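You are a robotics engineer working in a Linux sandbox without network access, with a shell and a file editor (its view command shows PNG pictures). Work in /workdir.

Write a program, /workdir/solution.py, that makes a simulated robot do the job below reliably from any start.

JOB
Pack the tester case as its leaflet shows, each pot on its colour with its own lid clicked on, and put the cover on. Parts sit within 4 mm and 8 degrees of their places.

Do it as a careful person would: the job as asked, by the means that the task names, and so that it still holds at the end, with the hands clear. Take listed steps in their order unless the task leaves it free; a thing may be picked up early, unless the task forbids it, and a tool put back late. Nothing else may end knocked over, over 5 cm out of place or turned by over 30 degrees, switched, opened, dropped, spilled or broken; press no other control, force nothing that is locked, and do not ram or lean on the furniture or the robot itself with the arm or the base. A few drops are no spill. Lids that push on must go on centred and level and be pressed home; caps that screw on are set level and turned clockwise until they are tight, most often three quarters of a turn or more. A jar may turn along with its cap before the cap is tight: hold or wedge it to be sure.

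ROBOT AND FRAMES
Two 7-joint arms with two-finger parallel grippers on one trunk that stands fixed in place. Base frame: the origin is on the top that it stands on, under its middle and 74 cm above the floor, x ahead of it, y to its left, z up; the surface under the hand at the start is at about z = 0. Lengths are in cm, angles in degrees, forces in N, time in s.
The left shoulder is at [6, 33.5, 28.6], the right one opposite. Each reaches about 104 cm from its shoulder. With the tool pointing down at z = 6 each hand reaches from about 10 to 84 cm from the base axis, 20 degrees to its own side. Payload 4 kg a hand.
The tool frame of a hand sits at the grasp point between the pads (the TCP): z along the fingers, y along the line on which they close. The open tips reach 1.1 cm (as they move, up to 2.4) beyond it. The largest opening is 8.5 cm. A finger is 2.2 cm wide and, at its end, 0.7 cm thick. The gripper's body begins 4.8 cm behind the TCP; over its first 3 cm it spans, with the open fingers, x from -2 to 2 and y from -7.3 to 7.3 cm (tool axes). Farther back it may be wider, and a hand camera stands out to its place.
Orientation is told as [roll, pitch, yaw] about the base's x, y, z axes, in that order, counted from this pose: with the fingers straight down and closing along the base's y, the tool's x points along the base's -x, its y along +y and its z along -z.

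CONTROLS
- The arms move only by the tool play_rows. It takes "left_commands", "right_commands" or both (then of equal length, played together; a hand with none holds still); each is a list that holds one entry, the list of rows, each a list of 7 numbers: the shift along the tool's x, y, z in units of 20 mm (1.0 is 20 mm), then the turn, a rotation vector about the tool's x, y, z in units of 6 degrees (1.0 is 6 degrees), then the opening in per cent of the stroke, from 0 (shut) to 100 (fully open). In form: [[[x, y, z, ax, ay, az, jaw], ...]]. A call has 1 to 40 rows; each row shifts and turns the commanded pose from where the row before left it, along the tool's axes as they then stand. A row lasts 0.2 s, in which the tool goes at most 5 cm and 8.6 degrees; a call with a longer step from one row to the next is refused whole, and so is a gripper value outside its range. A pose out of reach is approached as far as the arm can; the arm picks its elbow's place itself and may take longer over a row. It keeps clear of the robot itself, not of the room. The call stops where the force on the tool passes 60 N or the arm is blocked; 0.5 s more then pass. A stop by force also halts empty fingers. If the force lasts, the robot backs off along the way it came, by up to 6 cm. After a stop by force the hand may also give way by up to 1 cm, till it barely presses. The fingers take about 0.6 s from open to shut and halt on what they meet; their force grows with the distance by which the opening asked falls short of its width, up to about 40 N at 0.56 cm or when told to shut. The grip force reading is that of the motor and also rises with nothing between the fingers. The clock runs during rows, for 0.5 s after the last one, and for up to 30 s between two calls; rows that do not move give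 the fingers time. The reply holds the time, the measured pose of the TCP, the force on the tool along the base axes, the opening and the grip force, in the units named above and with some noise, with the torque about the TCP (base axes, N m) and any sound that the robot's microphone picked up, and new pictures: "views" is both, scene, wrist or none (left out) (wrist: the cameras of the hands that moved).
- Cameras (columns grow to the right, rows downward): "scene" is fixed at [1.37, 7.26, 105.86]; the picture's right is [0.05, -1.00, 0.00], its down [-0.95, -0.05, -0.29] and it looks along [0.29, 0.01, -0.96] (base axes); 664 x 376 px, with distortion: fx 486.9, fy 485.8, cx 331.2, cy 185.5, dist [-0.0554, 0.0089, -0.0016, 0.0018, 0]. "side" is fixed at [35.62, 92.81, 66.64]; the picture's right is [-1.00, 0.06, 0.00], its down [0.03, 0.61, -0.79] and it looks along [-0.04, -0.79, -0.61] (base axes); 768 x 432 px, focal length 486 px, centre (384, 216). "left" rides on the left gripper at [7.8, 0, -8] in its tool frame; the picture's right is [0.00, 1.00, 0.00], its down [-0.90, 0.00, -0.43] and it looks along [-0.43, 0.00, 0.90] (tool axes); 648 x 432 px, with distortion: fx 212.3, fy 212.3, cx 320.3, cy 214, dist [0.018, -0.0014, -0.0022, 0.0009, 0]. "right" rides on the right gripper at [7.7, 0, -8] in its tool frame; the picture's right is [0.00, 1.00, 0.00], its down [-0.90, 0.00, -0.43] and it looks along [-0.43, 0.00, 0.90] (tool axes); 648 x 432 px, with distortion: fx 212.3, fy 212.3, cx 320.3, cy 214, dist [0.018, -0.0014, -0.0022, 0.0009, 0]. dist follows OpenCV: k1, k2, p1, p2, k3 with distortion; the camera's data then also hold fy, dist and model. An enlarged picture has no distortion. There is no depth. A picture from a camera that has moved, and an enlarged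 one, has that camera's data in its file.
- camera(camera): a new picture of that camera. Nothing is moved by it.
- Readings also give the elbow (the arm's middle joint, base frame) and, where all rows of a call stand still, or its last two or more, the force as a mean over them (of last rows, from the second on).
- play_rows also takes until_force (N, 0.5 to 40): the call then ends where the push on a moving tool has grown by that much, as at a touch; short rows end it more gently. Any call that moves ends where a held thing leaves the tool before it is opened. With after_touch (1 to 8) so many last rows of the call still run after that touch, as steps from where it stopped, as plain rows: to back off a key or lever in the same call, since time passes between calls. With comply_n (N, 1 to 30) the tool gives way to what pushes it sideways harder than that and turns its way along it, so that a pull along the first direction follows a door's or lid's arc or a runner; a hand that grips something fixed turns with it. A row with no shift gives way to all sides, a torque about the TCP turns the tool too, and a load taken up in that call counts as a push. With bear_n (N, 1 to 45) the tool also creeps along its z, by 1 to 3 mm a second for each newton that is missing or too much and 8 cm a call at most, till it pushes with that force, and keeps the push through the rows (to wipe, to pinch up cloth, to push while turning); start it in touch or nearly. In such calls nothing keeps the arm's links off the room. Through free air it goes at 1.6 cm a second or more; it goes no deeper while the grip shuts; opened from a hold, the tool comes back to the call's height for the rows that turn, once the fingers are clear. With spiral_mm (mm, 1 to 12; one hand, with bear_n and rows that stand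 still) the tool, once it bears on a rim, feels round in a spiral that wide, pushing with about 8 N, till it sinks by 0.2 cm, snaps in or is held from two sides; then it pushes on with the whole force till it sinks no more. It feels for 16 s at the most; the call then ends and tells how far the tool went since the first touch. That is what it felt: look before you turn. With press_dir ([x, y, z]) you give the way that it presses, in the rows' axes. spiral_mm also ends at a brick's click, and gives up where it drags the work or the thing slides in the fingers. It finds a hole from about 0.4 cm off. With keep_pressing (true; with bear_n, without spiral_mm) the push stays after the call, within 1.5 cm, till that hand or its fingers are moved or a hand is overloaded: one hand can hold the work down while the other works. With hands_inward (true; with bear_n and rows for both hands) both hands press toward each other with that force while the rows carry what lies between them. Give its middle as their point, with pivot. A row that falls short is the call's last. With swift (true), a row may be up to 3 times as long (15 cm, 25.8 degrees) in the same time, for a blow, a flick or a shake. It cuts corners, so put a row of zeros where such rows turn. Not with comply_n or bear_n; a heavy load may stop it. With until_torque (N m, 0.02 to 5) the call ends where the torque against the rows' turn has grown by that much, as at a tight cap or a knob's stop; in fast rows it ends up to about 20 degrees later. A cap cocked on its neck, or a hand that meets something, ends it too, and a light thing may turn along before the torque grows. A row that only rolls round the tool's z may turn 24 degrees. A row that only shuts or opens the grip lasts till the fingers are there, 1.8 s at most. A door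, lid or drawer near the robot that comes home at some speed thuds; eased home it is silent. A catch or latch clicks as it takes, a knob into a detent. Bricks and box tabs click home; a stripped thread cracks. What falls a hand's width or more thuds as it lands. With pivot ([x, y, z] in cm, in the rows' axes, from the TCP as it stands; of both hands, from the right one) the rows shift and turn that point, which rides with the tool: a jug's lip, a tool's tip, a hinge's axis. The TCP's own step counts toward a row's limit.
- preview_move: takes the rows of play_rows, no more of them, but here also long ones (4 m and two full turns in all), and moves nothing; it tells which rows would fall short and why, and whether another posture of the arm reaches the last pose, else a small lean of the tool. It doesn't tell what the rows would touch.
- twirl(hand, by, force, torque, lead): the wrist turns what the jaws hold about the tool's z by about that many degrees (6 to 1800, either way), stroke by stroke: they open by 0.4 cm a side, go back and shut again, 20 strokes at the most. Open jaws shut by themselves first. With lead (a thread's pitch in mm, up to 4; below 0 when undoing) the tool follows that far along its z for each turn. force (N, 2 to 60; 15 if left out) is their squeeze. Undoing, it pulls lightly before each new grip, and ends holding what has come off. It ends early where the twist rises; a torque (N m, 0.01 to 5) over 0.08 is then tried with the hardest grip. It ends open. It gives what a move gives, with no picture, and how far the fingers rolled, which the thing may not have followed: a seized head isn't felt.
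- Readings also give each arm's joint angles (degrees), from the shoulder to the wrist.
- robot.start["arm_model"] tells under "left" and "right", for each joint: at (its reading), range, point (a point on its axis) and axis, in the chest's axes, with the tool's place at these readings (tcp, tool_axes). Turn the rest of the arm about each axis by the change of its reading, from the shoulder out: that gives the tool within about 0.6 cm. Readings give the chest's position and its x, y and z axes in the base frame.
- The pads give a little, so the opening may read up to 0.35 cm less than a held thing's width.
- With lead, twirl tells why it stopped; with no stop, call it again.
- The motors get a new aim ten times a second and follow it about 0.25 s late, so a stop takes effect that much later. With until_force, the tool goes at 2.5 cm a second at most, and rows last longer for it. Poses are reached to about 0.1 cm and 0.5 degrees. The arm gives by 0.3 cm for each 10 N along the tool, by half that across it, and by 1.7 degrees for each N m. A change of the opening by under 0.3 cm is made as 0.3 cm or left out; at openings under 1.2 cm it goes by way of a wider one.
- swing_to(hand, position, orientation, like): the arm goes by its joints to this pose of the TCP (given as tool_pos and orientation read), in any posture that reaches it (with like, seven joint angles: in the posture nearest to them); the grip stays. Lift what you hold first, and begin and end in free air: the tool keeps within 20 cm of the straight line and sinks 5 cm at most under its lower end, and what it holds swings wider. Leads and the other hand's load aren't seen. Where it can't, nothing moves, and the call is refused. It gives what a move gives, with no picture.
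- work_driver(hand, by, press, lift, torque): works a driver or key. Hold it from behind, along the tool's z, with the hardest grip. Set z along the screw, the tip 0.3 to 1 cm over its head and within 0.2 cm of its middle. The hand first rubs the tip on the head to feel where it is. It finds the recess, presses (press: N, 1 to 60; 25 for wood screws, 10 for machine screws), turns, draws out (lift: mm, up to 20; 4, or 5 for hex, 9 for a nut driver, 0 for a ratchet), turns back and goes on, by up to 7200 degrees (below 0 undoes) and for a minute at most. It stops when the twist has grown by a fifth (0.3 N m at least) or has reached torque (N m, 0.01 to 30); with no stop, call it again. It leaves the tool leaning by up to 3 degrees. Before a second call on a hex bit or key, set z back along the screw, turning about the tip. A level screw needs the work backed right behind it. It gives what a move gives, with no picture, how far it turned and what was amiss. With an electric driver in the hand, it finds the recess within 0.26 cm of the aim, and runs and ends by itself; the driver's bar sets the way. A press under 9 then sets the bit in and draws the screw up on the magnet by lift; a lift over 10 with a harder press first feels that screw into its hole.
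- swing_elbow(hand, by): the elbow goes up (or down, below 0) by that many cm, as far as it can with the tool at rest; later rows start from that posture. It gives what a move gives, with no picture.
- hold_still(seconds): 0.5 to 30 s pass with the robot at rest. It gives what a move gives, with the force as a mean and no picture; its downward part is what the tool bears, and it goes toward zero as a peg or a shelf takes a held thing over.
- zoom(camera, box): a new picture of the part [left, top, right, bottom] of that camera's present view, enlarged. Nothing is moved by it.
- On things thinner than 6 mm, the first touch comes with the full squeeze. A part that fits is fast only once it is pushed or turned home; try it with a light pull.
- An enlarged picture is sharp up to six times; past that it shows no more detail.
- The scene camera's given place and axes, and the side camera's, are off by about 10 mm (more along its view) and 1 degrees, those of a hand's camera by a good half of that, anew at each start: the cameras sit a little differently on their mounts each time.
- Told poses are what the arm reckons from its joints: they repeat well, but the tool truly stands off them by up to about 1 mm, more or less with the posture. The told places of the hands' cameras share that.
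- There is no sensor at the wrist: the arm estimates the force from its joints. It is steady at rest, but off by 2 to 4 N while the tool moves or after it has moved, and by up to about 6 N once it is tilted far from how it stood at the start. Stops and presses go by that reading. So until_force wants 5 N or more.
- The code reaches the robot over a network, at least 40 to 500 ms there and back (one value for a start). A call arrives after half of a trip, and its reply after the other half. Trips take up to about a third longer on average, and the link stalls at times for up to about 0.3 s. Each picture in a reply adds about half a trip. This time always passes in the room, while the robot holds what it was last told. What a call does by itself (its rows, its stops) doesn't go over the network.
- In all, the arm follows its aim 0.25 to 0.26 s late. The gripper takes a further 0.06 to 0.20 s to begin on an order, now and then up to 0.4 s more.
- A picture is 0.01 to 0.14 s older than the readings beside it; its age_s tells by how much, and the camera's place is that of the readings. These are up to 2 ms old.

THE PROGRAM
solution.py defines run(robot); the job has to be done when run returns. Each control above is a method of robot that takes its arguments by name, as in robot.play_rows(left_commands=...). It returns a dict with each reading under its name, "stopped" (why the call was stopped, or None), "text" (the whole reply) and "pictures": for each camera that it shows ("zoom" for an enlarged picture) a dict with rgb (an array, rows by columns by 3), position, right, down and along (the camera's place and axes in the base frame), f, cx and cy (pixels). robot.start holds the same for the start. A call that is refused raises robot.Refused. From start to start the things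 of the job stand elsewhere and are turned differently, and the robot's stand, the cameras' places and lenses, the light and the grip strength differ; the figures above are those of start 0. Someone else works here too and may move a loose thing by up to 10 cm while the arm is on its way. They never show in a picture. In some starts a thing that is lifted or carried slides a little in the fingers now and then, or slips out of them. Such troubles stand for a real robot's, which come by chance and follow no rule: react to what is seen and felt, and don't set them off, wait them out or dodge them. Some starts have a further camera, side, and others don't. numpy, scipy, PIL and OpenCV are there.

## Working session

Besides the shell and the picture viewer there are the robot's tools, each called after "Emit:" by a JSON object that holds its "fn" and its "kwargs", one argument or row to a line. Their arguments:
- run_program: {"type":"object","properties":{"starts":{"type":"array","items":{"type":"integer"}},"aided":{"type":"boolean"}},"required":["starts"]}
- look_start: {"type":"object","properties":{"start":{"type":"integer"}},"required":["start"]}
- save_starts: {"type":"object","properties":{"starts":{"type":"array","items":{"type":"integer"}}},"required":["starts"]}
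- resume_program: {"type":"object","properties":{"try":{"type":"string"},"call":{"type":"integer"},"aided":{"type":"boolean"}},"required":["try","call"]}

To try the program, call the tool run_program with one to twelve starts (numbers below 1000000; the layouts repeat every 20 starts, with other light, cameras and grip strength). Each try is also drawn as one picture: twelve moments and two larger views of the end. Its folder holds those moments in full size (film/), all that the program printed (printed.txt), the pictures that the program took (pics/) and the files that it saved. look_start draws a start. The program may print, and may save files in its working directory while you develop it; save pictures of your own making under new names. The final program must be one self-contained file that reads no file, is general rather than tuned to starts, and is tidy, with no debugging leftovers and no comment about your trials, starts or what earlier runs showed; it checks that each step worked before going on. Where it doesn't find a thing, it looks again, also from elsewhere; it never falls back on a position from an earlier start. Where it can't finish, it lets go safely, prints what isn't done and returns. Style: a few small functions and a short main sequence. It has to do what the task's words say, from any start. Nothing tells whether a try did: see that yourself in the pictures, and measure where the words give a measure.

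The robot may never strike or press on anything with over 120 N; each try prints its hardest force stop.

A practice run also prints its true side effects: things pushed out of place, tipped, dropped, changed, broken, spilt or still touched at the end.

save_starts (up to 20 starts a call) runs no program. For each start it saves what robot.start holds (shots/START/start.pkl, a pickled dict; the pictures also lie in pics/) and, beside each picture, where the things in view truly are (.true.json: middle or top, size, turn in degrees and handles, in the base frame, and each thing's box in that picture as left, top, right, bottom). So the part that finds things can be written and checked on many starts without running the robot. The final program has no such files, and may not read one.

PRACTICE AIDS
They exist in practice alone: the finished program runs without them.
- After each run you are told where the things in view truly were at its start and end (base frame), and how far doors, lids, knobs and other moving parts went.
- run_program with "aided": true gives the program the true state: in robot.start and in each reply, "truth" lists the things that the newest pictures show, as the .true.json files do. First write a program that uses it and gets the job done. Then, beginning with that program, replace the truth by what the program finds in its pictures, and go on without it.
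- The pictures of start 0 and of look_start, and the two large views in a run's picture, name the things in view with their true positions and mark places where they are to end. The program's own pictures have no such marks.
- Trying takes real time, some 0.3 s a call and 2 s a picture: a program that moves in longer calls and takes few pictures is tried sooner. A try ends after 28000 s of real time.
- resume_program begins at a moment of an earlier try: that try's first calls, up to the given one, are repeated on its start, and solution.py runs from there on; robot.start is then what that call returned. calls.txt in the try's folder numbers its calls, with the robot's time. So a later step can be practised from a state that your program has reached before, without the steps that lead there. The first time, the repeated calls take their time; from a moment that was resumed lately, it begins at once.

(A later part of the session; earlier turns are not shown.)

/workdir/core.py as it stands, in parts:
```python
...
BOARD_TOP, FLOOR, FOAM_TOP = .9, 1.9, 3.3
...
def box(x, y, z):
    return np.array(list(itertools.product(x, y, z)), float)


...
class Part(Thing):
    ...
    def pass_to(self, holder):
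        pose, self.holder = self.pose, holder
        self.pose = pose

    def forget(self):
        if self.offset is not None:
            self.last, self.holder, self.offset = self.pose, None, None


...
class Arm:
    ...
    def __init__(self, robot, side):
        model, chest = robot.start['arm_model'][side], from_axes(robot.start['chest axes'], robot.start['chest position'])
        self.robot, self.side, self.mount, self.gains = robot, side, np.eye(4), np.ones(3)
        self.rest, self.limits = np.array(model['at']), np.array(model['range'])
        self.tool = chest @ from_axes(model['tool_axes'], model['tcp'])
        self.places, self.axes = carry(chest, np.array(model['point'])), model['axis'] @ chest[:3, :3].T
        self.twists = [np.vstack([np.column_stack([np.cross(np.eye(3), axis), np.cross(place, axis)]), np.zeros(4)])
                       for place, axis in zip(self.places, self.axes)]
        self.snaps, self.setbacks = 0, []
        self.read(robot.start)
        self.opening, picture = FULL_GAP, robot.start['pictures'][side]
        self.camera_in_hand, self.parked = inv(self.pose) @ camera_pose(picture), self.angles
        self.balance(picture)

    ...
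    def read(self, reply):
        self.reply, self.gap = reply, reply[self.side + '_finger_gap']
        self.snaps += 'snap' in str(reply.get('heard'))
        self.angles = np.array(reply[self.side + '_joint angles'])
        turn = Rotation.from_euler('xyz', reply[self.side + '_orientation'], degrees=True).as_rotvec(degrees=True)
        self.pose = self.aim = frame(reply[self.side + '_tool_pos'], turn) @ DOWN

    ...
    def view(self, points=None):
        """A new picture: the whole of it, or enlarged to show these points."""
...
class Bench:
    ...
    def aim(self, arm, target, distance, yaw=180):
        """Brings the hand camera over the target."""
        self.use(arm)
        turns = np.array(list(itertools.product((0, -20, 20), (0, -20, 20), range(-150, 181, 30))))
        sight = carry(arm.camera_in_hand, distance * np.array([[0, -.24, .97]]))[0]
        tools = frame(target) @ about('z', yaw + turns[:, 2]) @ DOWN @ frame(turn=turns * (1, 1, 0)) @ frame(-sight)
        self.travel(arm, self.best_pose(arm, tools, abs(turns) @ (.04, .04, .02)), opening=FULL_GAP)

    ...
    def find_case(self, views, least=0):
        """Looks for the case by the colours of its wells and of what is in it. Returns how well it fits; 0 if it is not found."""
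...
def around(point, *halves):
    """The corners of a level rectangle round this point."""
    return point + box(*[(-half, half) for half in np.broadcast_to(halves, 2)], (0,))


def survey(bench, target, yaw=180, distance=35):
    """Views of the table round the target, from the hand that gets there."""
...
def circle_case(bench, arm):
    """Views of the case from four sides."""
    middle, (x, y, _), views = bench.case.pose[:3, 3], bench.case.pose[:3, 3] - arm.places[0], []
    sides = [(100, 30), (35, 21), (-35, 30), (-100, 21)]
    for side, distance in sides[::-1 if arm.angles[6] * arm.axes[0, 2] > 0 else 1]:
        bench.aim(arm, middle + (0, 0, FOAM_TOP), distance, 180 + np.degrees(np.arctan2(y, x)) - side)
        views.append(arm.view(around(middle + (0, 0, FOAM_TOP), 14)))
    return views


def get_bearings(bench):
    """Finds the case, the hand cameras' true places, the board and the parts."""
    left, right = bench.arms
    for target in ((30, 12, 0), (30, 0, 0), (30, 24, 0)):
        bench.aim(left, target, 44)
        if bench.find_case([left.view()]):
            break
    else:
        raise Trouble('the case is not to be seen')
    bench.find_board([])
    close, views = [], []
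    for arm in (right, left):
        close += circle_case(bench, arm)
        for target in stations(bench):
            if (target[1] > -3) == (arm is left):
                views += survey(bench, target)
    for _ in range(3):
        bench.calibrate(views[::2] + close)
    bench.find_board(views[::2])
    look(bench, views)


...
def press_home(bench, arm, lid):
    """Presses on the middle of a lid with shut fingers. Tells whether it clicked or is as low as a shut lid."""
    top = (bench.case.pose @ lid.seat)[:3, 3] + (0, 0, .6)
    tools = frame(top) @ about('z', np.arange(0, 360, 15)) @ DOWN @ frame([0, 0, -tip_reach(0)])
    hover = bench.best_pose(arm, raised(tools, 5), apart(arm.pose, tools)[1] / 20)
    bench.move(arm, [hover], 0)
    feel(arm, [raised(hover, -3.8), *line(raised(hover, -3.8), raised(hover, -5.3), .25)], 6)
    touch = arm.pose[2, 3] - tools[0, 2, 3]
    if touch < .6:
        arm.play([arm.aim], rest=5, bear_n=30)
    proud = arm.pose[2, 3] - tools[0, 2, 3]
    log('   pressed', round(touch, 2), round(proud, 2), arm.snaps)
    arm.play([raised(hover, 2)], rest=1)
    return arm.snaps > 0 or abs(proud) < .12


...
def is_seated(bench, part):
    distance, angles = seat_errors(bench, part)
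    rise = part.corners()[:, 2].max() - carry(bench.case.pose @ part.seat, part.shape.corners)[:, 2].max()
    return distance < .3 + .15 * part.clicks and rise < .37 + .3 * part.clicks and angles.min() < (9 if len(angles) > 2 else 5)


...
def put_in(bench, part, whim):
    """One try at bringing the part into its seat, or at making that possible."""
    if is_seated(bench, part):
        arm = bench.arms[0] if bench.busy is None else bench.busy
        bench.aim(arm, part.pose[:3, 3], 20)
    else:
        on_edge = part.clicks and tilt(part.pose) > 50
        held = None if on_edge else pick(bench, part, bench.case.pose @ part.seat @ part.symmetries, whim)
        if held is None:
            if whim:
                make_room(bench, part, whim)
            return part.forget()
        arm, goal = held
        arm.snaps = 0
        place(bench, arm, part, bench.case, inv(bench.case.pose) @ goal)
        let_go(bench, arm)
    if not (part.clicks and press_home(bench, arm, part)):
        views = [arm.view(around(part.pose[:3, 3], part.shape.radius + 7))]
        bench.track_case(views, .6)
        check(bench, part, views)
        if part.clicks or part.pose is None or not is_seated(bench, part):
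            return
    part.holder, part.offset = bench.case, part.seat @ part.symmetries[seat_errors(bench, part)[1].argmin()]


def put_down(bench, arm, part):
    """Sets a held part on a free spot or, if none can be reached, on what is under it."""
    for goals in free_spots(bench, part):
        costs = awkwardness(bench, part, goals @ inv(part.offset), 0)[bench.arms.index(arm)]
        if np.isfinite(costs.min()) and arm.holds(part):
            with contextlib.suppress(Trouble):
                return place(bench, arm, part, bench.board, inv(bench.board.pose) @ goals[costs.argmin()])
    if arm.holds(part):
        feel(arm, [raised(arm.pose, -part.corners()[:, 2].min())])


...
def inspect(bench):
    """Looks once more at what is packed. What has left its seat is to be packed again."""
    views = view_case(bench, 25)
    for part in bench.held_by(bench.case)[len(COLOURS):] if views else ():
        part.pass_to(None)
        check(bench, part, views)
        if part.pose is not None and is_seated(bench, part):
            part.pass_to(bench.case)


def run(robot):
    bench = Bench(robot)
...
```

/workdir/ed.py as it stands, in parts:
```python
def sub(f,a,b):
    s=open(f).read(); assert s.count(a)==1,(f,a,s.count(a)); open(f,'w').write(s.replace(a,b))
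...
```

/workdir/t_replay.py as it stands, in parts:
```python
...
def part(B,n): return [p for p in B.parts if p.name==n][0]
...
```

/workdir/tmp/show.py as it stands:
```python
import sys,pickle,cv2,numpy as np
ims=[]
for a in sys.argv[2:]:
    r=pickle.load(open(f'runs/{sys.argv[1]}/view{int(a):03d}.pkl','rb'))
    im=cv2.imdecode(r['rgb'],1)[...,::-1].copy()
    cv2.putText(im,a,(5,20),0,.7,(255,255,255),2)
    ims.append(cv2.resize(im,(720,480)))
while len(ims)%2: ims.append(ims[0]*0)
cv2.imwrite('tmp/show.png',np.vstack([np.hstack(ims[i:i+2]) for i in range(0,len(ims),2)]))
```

```bash
cd /workdir && grep -n -E "check|pressed" runs/031_start106/log.txt | sed -E 's/ +/ /g; s/\[ /[/g' | cut -c1-170 | head -50; echo; cat runs/0{28,29,31}*/log.txt | grep pressed | awk '{print $2,$3,$4}' | sort -k2 -n | awk '{a[NR]=$0} END{for(i=1;i<=12;i++)print a[i]; print "..."; for(i=NR-12;i<=NR;i++)print a[i]; print NR}'
```

```text
312: check red pot 1.42 0.92 [6.79 8.25 3.98 0.63 -0.04 -57.47] [6.8 8.2 3.9] [0.83 32.54 0.86]
340: check orange pot 1.41 0.92 [6.8 2.66 3.98 -0.64 0.82 59.91] [6.8 2.8 3.9] [0.82 83.17 1. ]
365: check yellow pot 1.43 0.86 [6.77 -2.52 4.02 0.2 0.27 0.25] [6.8 -2.6 3.9] [0.65 75.01 0.99]
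390: check green pot 1.51 0.94 [1.36 8.11 4.03 -0.01 0.03 59.99] [1.4 8.2 3.9] [0.71 63.02 1. ]
415: check blue pot 1.34 0.88 [1.36 2.73 3.94 -0.16 0.37 -89.92] [1.4 2.8 3.9] [0.74 53.39 1. ]
441: check purple pot 1.46 0.91 [1.42 -2.63 3.94 0.93 -0.27 -30.36] [1.4 -2.6 3.9] [0.77 36.8 1. ]
470: pressed -0.07 -0.25 1
498: pressed -0.05 -0.22 1
526: pressed -0.05 -0.21 1
554: pressed -0.09 -0.28 1
582: pressed -0.04 -0.2 1
640: pressed -0.02 -0.19 1
666: check roller 1.46 0.96 [6.81 -8.37 4.34 -126.88 -126.84 0.19] [6.8 -8.3 4.4] [0.81 29.15 1. ]
691: check roller 1.5 0.96 [1.34 -8.32 4.37 -126.98 -127.12 -0.06] [1.4 -8.3 4.4] [0.92 25.09 1. ]
720: check swatch book 1.8 0.98 [-3.68 0.08 3.92 0.12 -0.05 90.06] [-3.63 0. 4. ] [0.88 27.02 1. ]
747: check brush 1.62 0.84 [-7.71 5.65 3.6 -127.67 125.57 -0.65] [-7.73 5.5 3.9 ] [0.86 18.36 1. ]
774: check brush 1.57 0.92 [-7.62 -5.62 3.85 0.08 1.48 -89.87] [-7.73 -5.5 3.9 ] [0.76 25.47 1. ]
779: check red lid 1.82 0.86 [6.81 8.17 5.75 -0.87 -1.73 135.82] [6.8 8.2 5.7] [0.75 68.67 1. ]
780: check orange lid 0.97 0.98 [6.83 2.78 5.88 0.63 -0.16 -134.32] [6.8 2.8 5.7] [0.75 68.67 1. ]
781: check yellow lid 1.89 0.93 [6.8 -2.55 5.88 2.28 -2.19 -148.93] [6.8 -2.6 5.7] [0.75 68.67 1. ]
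782: check green lid 1.81 0.85 [1.33 8.2 5.7 0.35 1.14 -0.31] [1.4 8.2 5.7] [0.75 68.67 1. ]
783: check blue lid 1.87 0.91 [1.32 2.72 5.74 -0.72 1.14 106.64] [1.4 2.8 5.7] [0.75 68.67 1. ]
784: check purple lid 1.82 0.86 [1.28 -2.64 5.71 -21.98 0.57 -121.85] [1.4 -2.6 5.7] [0.75 68.67 1. ]
785: check roller 1.5 0.98 [6.79 -8.26 4.41 -126.43 -126.54 -1.26] [6.8 -8.3 4.4] [0.75 68.67 1. ]
786: check roller 1.4 0.96 [1.44 -8.35 4.42 -127.06 -127.04 -1.16] [1.4 -8.3 4.4] [0.75 68.67 1. ]
787: check swatch book 1.81 0.98 [-3.65 0.02 3.96 0.27 -0.08 90.15] [-3.63 0. 4. ] [0.75 68.67 1. ]
788: check brush 1.51 0.81 [-7.77 5.6 3.78 -128.04 125.43 0.94] [-7.73 5.5 3.9 ] [0.75 68.67 1. ]
789: check brush 1.46 0.8 [-7.74 -5.63 3.69 0.14 -0.07 -89.47] [-7.73 -5.5 3.9 ] [0.75 68.67 1. ]
816: pressed -0.16 -0.24 0
819: check purple lid 1.64 0.71 [1.38 -2.56 5.88 -2.42 2.46 0.46] [1.4 -2.6 5.7] [0.9 25.31 1. ]
826: pressed -0.16 -0.25 0
829: check purple lid 1.73 0.8 [1.4 -2.64 5.84 0. 2.41 0.95] [1.4 -2.6 5.7] [0.87 25.55 1. ]
836: pressed -0.18 -0.23 0
839: check purple lid 1.76 0.83 [1.43 -2.64 5.85 -0.52 2.91 0.57] [1.4 -2.6 5.7] [0.87 26.43 1. ]
846: pressed -0.18 -0.26 0
849: check purple lid 1.77 0.85 [1.47 -2.67 5.82 -0.7 2.14 0.16] [1.4 -2.6 5.7] [0.88 26.48 1. ]
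856: pressed -0.2 -0.27 0
859: check purple lid 1.71 0.78 [1.51 -2.68 5.84 -0.53 2.86 0.18] [1.4 -2.6 5.7] [0.88 27.38 1. ]
866: pressed -0.2 -0.27 0
869: check purple lid 1.75 0.83 [1.51 -2.67 5.82 -0.13 4.45 -3.28] [1.4 -2.6 5.7] [0.87 27.34 1. ]
876: pressed -0.2 -0.26 0
879: check purple lid 1.77 0.84 [1.49 -2.67 5.8 -0.88 3.66 -3.98] [1.4 -2.6 5.7] [0.87 27.33 1. ]
886: pressed -0.16 -0.24 0
889: check purple lid 1.79 0.87 [1.5 -2.69 5.81 -1.5 3.63 -3.56] [1.4 -2.6 5.7] [0.89 27.38 1. ]
896: pressed -0.18 -0.25 0
899: check purple lid 1.75 0.83 [1.51 -2.67 5.82 -1.17 3.63 -3.3 ] [1.4 -2.6 5.7] [0.87 27.34 1. ]
906: pressed -0.17 -0.26 0
909: check purple lid 1.79 0.86 [1.5 -2.67 5.81 -0.93 3.65 -3.24] [1.4 -2.6 5.7] [0.88 27.36 1. ]

-0.2 -0.36 1
-0.14 -0.34 1
-0.15 -0.33 1
-0.17 -0.33 1
-0.17 -0.33 1
-0.12 -0.32 1
-0.12 -0.32 1
-0.14 -0.32 1
-0.16 -0.32 1
-0.17 -0.32 1
-0.14 -0.31 1
-0.1 -0.3 1
...
0.07 -0.13 1
0.08 -0.13 1
0.05 -0.12 1
0.06 -0.12 1
0.07 -0.12 1
0.09 -0.12 1
0.09 -0.11 1
0.1 -0.1 1
0.07 -0.09 1
0.07 -0.09 1
0.08 -0.09 1
0.1 -0.09 1
0.1 -0.04 1
226
```

```bash
cd /workdir && python tmp/show.py 031_start106 166 167 168 169 171 173 && ls runs/031_start106 | grep -v view | head
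```

```text
calls.txt
film
film.png
log.txt
pics
printed.txt
solution.py
```

View /workdir/tmp/show.png

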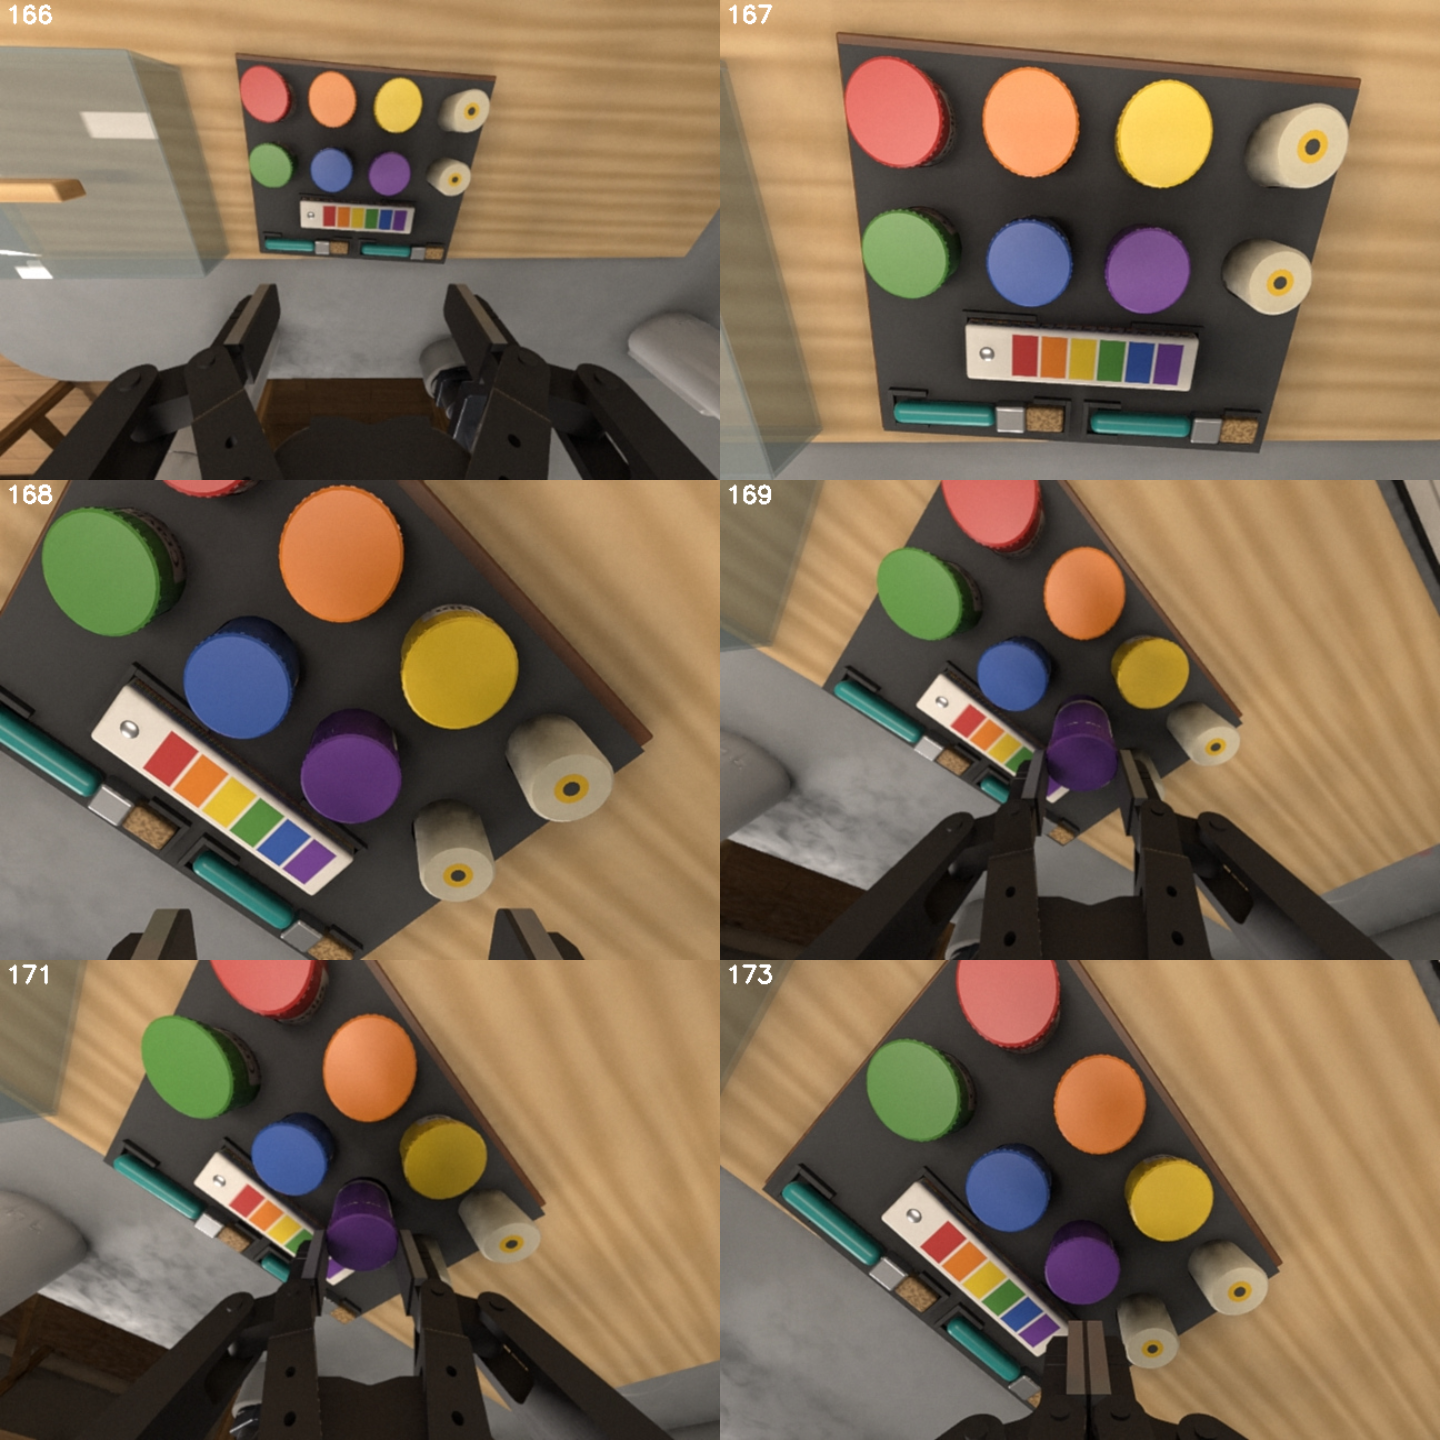

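```bash
cd /workdir && grep -E "pressed .* 0$" runs/*/log.txt | grep -v 031_start106 | head -40; sed -n 790,816p runs/031_start106/log.txt | cut -c1-220; grep -c NEAR runs/031*/log.txt
```

```text
runs/019_start37/log.txt:   pressed -0.26 -0.59 0
PART purple lid 2 [  32.67   12.96    5.79  -22.26    1.38 -125.93]
  [576] 1340.1 swing l n=0  [33.57, 13.09, 17.14] [-4.7, -5.6, -142.5] F [-1.9, 0.9, 1.1] gap 8.53  
  [577] 1341.1 play_ l n=2  [33.56, 13.09, 17.13] [-4.7, -5.6, -142.5] F [-1.9, 0.8, 1.1] gap 6.8  
  view 168 purple lid f=494
   found purple lid 1.86 [32.83 12.99  5.83] tilt 4.0 moved 0.17 
   look 5.3s missing []
  [579] 1349.0 play_ l n=2  [32.69, 12.72, 16.82] [-1.3, -3.5, -141.9] F [-0.9, 1.2, 0.9] gap 5.21  
  [580] 1353.2 play_ l n=6 {'until_force': 8} [32.47, 12.67, 7.8] [-1.7, -3.1, -141.9] F [-1.2, 0.1, 0.7] gap 5.21  
  [581] 1354.2 play_ l n=1  [32.46, 12.68, 7.79] [-1.7, -3.1, -141.9] F [-1.2, 0.2, 1.0] gap 3.75  
  [582] 1355.2 play_ l n=2  [32.43, 12.73, 10.55] [-1.7, -3.1, -141.9] F [-0.7, 1.1, -0.9] gap 3.75  
  [583] 1356.3 swing l n=0  [32.34, 12.68, 10.34] [-0.1, 0.4, -139.2] F [-0.1, 0.2, -0.3] gap 3.75  
  [584] 1357.3 play_ l n=2  [32.31, 12.58, 10.32] [-0.2, 0.4, -139.2] F [0.0, 0.9, -0.6] gap 3.75  
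  view 169 purple lid f=212
  view 170 purple lid f=1006
   sight  [ 0.02 -0.04 -0.05] [-4.  4.  0.] [ 0.8  77.17  1.  ] 
  [587] 1360.1 play_ l n=2 {'until_force': 8} [32.5, 12.56, 9.28] [-4.2, -3.4, -138.4] F [-0.9, -2.5, 0.2] gap 3.75  
  view 171 purple lid f=212
  view 172 purple lid f=1029
   sight SLID [-0.67  0.02  0.43] [ 1. 12. -1.] [ 0.86 71.99  0.97] 
  [590] 1367.6 play_ l n=17 {'until_force': 6} [33.45, 13.32, 8.08] [-3.1, -16.1, -138.9] F [-3.3, 0.3, 2.5] gap 3.75 stopped in row 17 (left hand): the force on the tool changed by as much as was asked; the commanded po
   proud 0.09 hold [  -0.07    0.03    2.32 -162.03  -66.42   24.55] [ 0.86 71.99  0.97] case [31.64 15.68  0.08  0.    0.   -4.05] [ 0.71 32.03  1.  ]
  [591] 1368.6 play_ l n=1  [33.45, 13.33, 8.07] [-3.1, -16.1, -138.9] F [-3.1, 0.2, 1.9] gap 4.24  
  [592] 1370.0 play_ l n=4  [34.19, 13.77, 16.94] [-3.0, -16.1, -138.9] F [-1.6, 0.4, 0.6] gap 4.24  
  [593] 1371.4 play_ l n=4  [32.86, 12.97, 13.82] [0.0, 0.1, -135.2] F [-0.5, 0.4, 0.8] gap 0.0  
  [594] 1375.2 play_ l n=10 {'until_force': 6} [32.84, 12.99, 8.69] [-0.1, 0.1, -135.2] F [-1.4, -0.2, 2.5] gap 0.0 stopped in row 10 (left hand): the force on the tool changed by as much as was asked; the commanded pose
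  [595] 1377.0 play_ l n=6 {'bear_n': 30} [32.94, 12.92, 8.61] [0.3, 0.0, -135.2] F [-5.6, 2.3, 29.7] gap 0.0  
   pressed -0.16 -0.24 0
runs/031_start100/log.txt:0
runs/031_start101/log.txt:0
runs/031_start104/log.txt:0
runs/031_start105/log.txt:0
runs/031_start106/log.txt:0
runs/031_start108/log.txt:0
runs/031_start109/log.txt:0
runs/031_start112/log.txt:0
runs/031_start113/log.txt:0
runs/031_start118/log.txt:0
runs/031_start119/log.txt:0
runs/031_start126/log.txt:0
```

```bash
cd /workdir && cat ed.py && python - <<'E'
from ed import *
sub(G,'''    """Presses on the middle of a lid with shut fingers. Tells whether it clicked or is as low as a shut lid."""
    top = (bench.case.pose @ lid.seat)[:3, 3] + (0, 0, .6)
''','''    """Presses on the middle of a lid with shut fingers. Tells whether it is then as low as a shut lid."""
    top = (bench.case.pose @ lid.seat)[:3, 3] + (0, 0, .6)
''')
sub(G,'''    return arm.snaps > 0 or abs(proud) < .12
''','''    return -.45 < proud < .03
''')
sub(G,'''    if is_seated(bench, part):
        arm = bench.arms[0] if bench.busy is None else bench.busy
''','''    for arm in bench.arms:
        arm.snapped = False
    if is_seated(bench, part):
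        arm = bench.arms[0] if bench.busy is None else bench.busy
''')
sub(G,'''        arm.snaps = 0
''','')
sub(G,'''    if not (part.clicks and press_home(bench, arm, part)):
''','''    home = not part.clicks or press_home(bench, arm, part)
    if not (part.clicks and arm.snapped):
''')
sub(G,'''        if part.clicks or part.pose is None or not is_seated(bench, part):
''','''        if not home or part.pose is None or not is_seated(bench, part):
''')
sub(G,"round(proud, 2), arm.snaps)","round(proud, 2), int(arm.snapped))")
sub(G,'''        if part.pose is not None and is_seated(bench, part):
            part.pass_to(bench.case)
''','''        if part.pose is not None and is_seated(bench, part):
            part.pass_to(bench.case)
        else:
            part.forget()
''')
sub(G,"angles.min() < (9 if len(angles) > 2 else 5)","angles.min() < (11 if len(angles) > 2 else 5)")
sub(D,"self.snaps, self.setbacks = 0, []","self.snapped, self.setbacks = False, []")
sub(D,"self.snaps += 'snap' in str(reply.get('heard'))","self.snapped |= 'snap' in str(reply.get('heard'))")
E
cat mkresume.py; grep -n "view 16[4-8]" -B2 -A1 runs/031_start106/log.txt | cut -c1-160
```

```text
def sub(f,a,b):
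    s=open(f).read(); assert s.count(a)==1,(f,a,s.count(a)); open(f,'w').write(s.replace(a,b))
def cut(f,a,b,new):
    s=open(f).read(); i=s.index(a); j=s.index(b,i); open(f,'w').write(s[:i]+new+s[j:])
A,M,V,D,E,F,G=['src/%s.py'%n for n in 'a_geometry b_models c_vision d_arm e_bench f_finding g_handling'.split()]
# mkresume.py run call : writes tmp/x_resume.py, which restores the belief of that run at that call
import sys,glob,pickle
d,call=sys.argv[1],int(sys.argv[2]); start=int(d.split('start')[1])
R=[pickle.load(open(f,'rb')) for f in sorted(glob.glob('runs/%s/view*.pkl'%d))]
nxt=[r for r in R if r['call']>=call][0]
cam={r['side']:(r['mount'],r['gains']) for r in R if r['tag']!='start' and r['call']<=nxt['call']}
S=pickle.load(open(f'shots/{start}/start.pkl','rb'))
pickle.dump(dict(belief=nxt['belief'],cam=cam,start=S,side=nxt['side']),open('tmp/resume.pkl','wb'))
open('tmp/x_resume.py','w').write('''
def _run(robot):
    R=pickle.load(open('/workdir/tmp/resume.pkl','rb')); now=robot.start; robot.start=R['start']
    bench=Bench(robot); b=R['belief']; bench.case.pose=b['case']; bench.board.pose=bench.room.pose=b['board']
    for a in bench.arms: a.read(now); a.mount,a.gains=R['cam'][a.side]; a.parked=a.angles; a.opening=a.gap
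    bench.busy=min(bench.arms,key=lambda a:a.pose[2,3])
    for p,(pose,h,last) in zip(bench.parts,b['parts']):
        p.pose=pose; p.last=last; p.sure=1.5; p.tries=int(pose is None)
        if h=='case': p.pass_to(bench.case)
    *contents,cover=bench.parts
    if pack(bench,contents[:UPTO]) and UPTO>17:
        inspect(bench); pack(bench,[*contents,cover])
    bench.use(None)
    print('left',[p.name for p in bench.parts if p.holder is not bench.case],[p.tries for p in bench.parts])
UPTO=%d
'''%int(sys.argv[3]))
763-  [564] 1297.3 play_ l n=4 {'until_force': 8} [23.33, 11.01, 7.51] [0.5, -1.9, -91.5] F [-0.4, -0.4, 1.4] gap 1.19  
764-  view 163 brush f=212
765:  view 164 brush f=488
766-   sight  [ 0.02  0.02 -0.01] [ 0. -0. -0.] [ 0.95 48.94  0.62] 
--
771-  [569] 1321.5 play_ l n=1  [23.6, 11.24, 6.1] [0.4, -1.8, -93.8] F [-0.8, 0.9, 1.4] gap 1.67  
772-  [570] 1322.9 play_ l n=4  [23.59, 11.18, 14.83] [0.5, -1.8, -94.7] F [-1.2, 0.7, 0.0] gap 1.67  
773:  view 165 brush f=365
774-   check brush 1.57 0.92 [ -7.62  -5.62   3.85   0.08   1.48 -89.87] [-7.73 -5.5   3.9 ] [ 0.76 25.47  1.  ]
775-  [572] 1330.8 swing l n=0  [28.97, 15.79, 19.86] [-0.1, 0.0, -179.8] F [-1.3, -0.7, -0.1] gap 1.67  
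776-  [573] 1331.8 play_ l n=2  [28.98, 15.78, 19.86] [-0.1, 0.0, 179.8] F [-1.1, -0.7, -0.4] gap 8.53  
777:  view 166 brush f=212
778:  view 167 brush f=434
779-   check red lid 1.82 0.86 [  6.81   8.17   5.75  -0.87  -1.73 135.82] [6.8 8.2 5.7] [ 0.75 68.67  1.  ]
--
791-  [576] 1340.1 swing l n=0  [33.57, 13.09, 17.14] [-4.7, -5.6, -142.5] F [-1.9, 0.9, 1.1] gap 8.53  
792-  [577] 1341.1 play_ l n=2  [33.56, 13.09, 17.13] [-4.7, -5.6, -142.5] F [-1.9, 0.8, 1.1] gap 6.8  
793:  view 168 purple lid f=494
794-   found purple lid 1.86 [32.83 12.99  5.83] tilt 4.0 moved 0.17 
```

```bash
cd /workdir && cat build.sh && python - <<'E'
from ed import *
sub(F,'''        bench.aim(arm, middle + (0, 0, FOAM_TOP), distance, 180 + np.degrees(np.arctan2(y, x)) - side)
        views.append(arm.view(around(middle + (0, 0, FOAM_TOP), 14)))
''','''        with contextlib.suppress(Trouble):
            bench.aim(arm, middle + (0, 0, FOAM_TOP), distance, 180 + np.degrees(np.arctan2(y, x)) - side)
            views.append(arm.view(around(middle + (0, 0, FOAM_TOP), 14)))
''')
sub(F,'''    for target in ((30, 12, 0), (30, 0, 0), (30, 24, 0)):
        bench.aim(left, target, 44)
        if bench.find_case([left.view()]):
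            break
''','''    for target in box((30,), (12, 0, 24, -15), (0,)):
        views = survey(bench, target, distance=44)
        if views and bench.find_case(views[:1]):
            break
''')
E
awk 'length>130' src/[a-w]_*.py | wc -l; awk 'length>120' src/[a-w]_*.py | wc -l; python -m pyflakes --version; python -m pycodestyle --version; python -m flake8 --version
```

```text
#!/bin/bash
cd /workdir; cat src/[a-w]_*.py > core.py; cat core.py src/dev.py "$@" > solution.py; python -m py_compile solution.py
17
57
python3.13: No module named pyflakes
python3.13: No module named pycodestyle
python3.13: No module named flake8
```

```bash
cd /workdir && awk 'length>120 {print FILENAME":"FNR": "$0}' src/[a-w]_*.py | sed 's/src\///' 
```

```text
b_models.py:15: VOTES = {'white': (-1, .25), 'pale': (-1, .25), 'cream': (-1, .5), 'paper': (-1, .5), 'bright': (0, 1)}  # if not -1 to 1
b_models.py:95:         kinds = np.unique(np.char.add(paints, np.where(abs(self.normals[:, 2]) > .9, ' end', '')), return_inverse=True)[1]
b_models.py:120:     solids = [box((-10.15, 10.15), (-11.95, 11.95), (BOARD_TOP, FLOOR)), box((-9.5, 9.5), (-11.3, 11.3), (FLOOR, FOAM_TOP))]
b_models.py:129:                (1.8, .57, colour), (1.8, .96, 'white'), (1.8, 1.2, 'white'), (1.6, 1.25, 'white'), (1.47, 2, 'white'), (1.05, 2, colour), (0, 2)]
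b_models.py:153:     pieces = [(-1.91, 2.87, .61, .61, .45, 'teal'), (1.77, .81, .81, .61, .15, 'pale'), (3.68, 1.1, .76, .5, .25, 'wood')]
b_models.py:154:     return Shape([block((long, wide), (-tall, tall), radius, paint, paint, (x, 0)) for x, long, wide, tall, radius, paint in pieces],
b_models.py:155:                  [box((x - long, x, x + long), (-wide, wide), (-tall, tall)) for x, long, wide, tall, *_ in pieces], 'teal')
b_models.py:159:     skins = [block((11.75, 9.95), (-4.1, 1.8), .01, 'glass', 'glass'), block((4, .79), (1.8, 4.15), .28, 'wood', 'wood'),
b_models.py:161:     solids = [box(np.linspace(-11.75, 11.75, 9), np.linspace(-9.95, 9.95, 7), (-4.1, 1.8)), box((-4, 4), (-.8, .8), (1.8, 4.15))]
b_models.py:188:         if all(norm(np.cross(local[0], local[1:]), axis=1) > (self.shape.radius + 1) * norm(local[1:] - local[0], axis=1)):
b_models.py:206:         bites = shape.corners[:, 2].max() + carry(grips, np.array([[0, 0, tip_reach(width)]]))[:, 0, 2] * np.sign(grips[:, 2, 2])
b_models.py:236:         poses.append(frame([x, 0, lowest + 1.1 * abs(sine) - corner * sine]) @ about('z', turn) @ about('y', lean) @ DOWN @ on_pad)
b_models.py:247:     on_lid = products(flip, np.vstack([grips(3.8, (-.35, -.1), slight + (-45, 45)), grips(3.8, (-.35,), (0,), (-.6, .6))]))
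b_models.py:253:     on_back = about('x', 180) @ products(about('z', [0, 180]), np.vstack([grips(3, (-.35,), (0,)), grips(3, (-.35,), (50,), (4,))]))
b_models.py:254:     parts += [Part('swatch book', swatch_shape(), frame([*SLOTS[0][:2], 4], [0, 0, 90]), .5, about('x', [0, 180, 90, -90]), flat, 3,
c_vision.py:69:         backdrop = cv2.resize(cv2.medianBlur(np.uint8(self.rgb[4::8, 4::8].clip(0, 1) * 255), 25), self.mask.shape[::-1]) / 255
c_vision.py:70:         contrast = norm(np.subtract(*[rgb / (rgb.max(-1, keepdims=True) + .05) for rgb in (self.rgb, backdrop)]), axis=-1)
c_vision.py:72:         _, _, sizes, middles = cv2.connectedComponentsWithStats(cv2.morphologyEx(found, cv2.MORPH_OPEN, np.ones((3, 3))))
c_vision.py:81:         return facing.clip(min=0) * self.mask[at] * ~self.glare[at], evidence(self.hsv[at], shape.dot_ranges).clip(*shape.dot_votes)
c_vision.py:91:         """Points on the thing's visible edges, their normals in the picture, the edges found there and their strength."""
c_vision.py:107:         sides = np.sign(((self.project(carry(thing.pose, shape.middles[faces])) - pixels[:, None]) * normals[:, None]).sum(-1))
c_vision.py:115:         across, beside = abs((pixels[:, None] - pixels) @ np.stack([normals, normals[:, ::-1] * (1, -1)], -1)).transpose(2, 0, 1)
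c_vision.py:117:         found = points, normals / np.maximum(reach / 4 * scale, .4), pixels + shift[:, None] * span, (top / .08).clip(max=1)
c_vision.py:121:         sides = [cv2.remap(self.rgb, np.float32(trail + sign * offset[:, None]), None, cv2.INTER_CUBIC) for sign in (1, -1)]
c_vision.py:130:     own = (weights * votes).sum((0, 2)) / (weights.sum((0, 2)) + 15) + AREA * (weights * votes @ shape.dot_areas * sizes).mean(0)
d_arm.py:18:     pad = [(half, tip), (half + .75 + 2 * grown, tip), (half + 1.4, tip - 1.3), (half + 1.4, tip - 3.8), (half, tip - 3.8)]
d_arm.py:19:     links = [(half + .2, tip - 3.8), (half + 1.4, tip - 3), (half + 3.1, tip - 4.8), (knuckle, -6.5), (knuckle, -9), (.7, -8)]
d_arm.py:36:         model, chest = robot.start['arm_model'][side], from_axes(robot.start['chest axes'], robot.start['chest position'])
d_arm.py:74:             link = link @ (np.eye(4) + np.sin(angle)[:, None, None] * twist + (1 - np.cos(angle))[:, None, None] * twist @ twist)
d_arm.py:83:             step = np.degrees(slopes @ np.linalg.solve(slopes.swapaxes(1, 2) @ slopes + 1e-5 * np.eye(6), error[..., None]))[..., 0]
d_arm.py:108:         rows = np.column_stack([steps[:, :3, 3] / 2, turn_of(steps) / 6, np.full(len(steps), 100 * self.opening / FULL_GAP)])
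d_arm.py:117:         """Goes by the joints to this posture, in stages if the robot refuses the whole way. Tells whether it got there."""
e_bench.py:28:         self.fixed += [Thing('base', fixture(cylinder(4.8, (0, 22)), cylinder(7, (22, 34))), frame(arm.places[0] * (1, 1, 0)))
e_bench.py:57:         spacing = norm(spheres[:, :, None] - other.spheres(other.parked[None]), axis=-1) - LINK_RADII - LINK_RADII[:, None]
e_bench.py:72:         return np.vstack([self.slack(arm, angles), self.clearance(tools, load) - 1, carry(tools, load)[..., 2].min(1) - floor + 1])
e_bench.py:90:             stops = path[-1] + np.outer(np.linspace(.6, 0, 24), rest[-1] - path[-1]) + RANDOM.normal(0, min(4 + step / 2, 12), (24, 7))
e_bench.py:109:         tops = [arm.solve(frame(np.outer((lifts + extra).clip(min=0), (0, 0, 1))) @ tools, ends, 5) for extra in (0, 3.5, 8)]
e_bench.py:176:         """Looks for the case by the colours of its wells and of what is in it. Returns how well it fits; 0 if it is not found."""
e_bench.py:179:         spots = np.vstack([view.cast(view.blobs('blue'), height) for view in views for height in (FOAM_TOP, 6)]) * (1, 1, 0)
e_bench.py:217:             return np.r_[np.ravel([(view.project(case.corners()[:16]) - pixels) / view.f for view, pixels in seen]) * 300, x[3:] * 3]
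f_finding.py:29:     gaps = np.min([points[:, 2] - ground(bench, points)] + [other.distance(points) for other in bench.things() if other is not part], 0)
f_finding.py:44:     rim, inside = [view.hsv[view.pixels(carry(lid.pose, cylinder(radius, (.6 * side,))))][:, 2] for radius in (1.72, 1.42)]
f_finding.py:63:             support = best_fit(part, views, bench.things(), freedom, max(.3 * reach, shape.radius / 20), tries=2 + 4 * shape.clear)
f_finding.py:68:         results.append((sureness(bench, part, views, support) - max(apart(fitted, part.pose)[0] - .25, 0) / 2, support, part.pose))
f_finding.py:93:     gaps = [bench.room.distance(body.corners())] + [body.distance(carry(other.pose, other.shape.dots)) for other in others]
f_finding.py:130:     spots = [(key, *spot) for key in list(part.shape.marks)[:None if part.tries else 1] for spot in spots_of(bench, part, key, views)]
f_finding.py:134:                 scores = score(part.shape, poses, best) - (bench.room.distance(carry(poses, part.shape.corners)).min(1) < -.8)
f_finding.py:229:     for target in near + [(target, yaw, 35) for target in stations(bench)] + [((0, y, 2), 270, 28) for y in (-17, 17)] + margins:
g_handling.py:47:     taking, putting = [(costs + whim * RANDOM.random(costs.shape)).reshape(2, -1, len(part.grips)) for costs in (taking, putting)]
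g_handling.py:56:     """Poses on the way from upside down to these: a round part lies on its side, a long one leans past its tipping point."""
g_handling.py:59:         turned = settled(bench, part, products(upright[room > .9], frame([[4, 0, 0], [-4, 0, 0]], [[0, 75, 0], [0, -75, 0]])))
g_handling.py:68:     """Sets of like poses for the part on near places of the board with room round them: upright, halfway over, upside down."""
g_handling.py:72:     merit, spots = 2 * room + 30 * (room > 1) + 9 * (ground(bench, poses[:, :3, 3]) == BOARD_TOP) - apart(part.pose, poses)[0] / 25, []
g_handling.py:181:         log('   proud', round(proud(), 2), 'hold', P6(part.offset), np.round(part.held_fit, 2), 'case', P6(bench.case.pose), np.round(bench.case_fit, 2))
g_handling.py:223:     return distance < .3 + .15 * part.clicks and rise < .37 + .3 * part.clicks and angles.min() < (11 if len(angles) > 2 else 5)
g_handling.py:230:     log('   check', part.name, round(sure, 2), round(support, 2), P6(inv(bench.case.pose) @ part.pose), part.seat[:3, 3], np.round(bench.case_fit, 2))
g_handling.py:268:     """Helps a part that no grip can bring into its seat: moves it to a free spot, or what hems it in, or drags it out."""
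```

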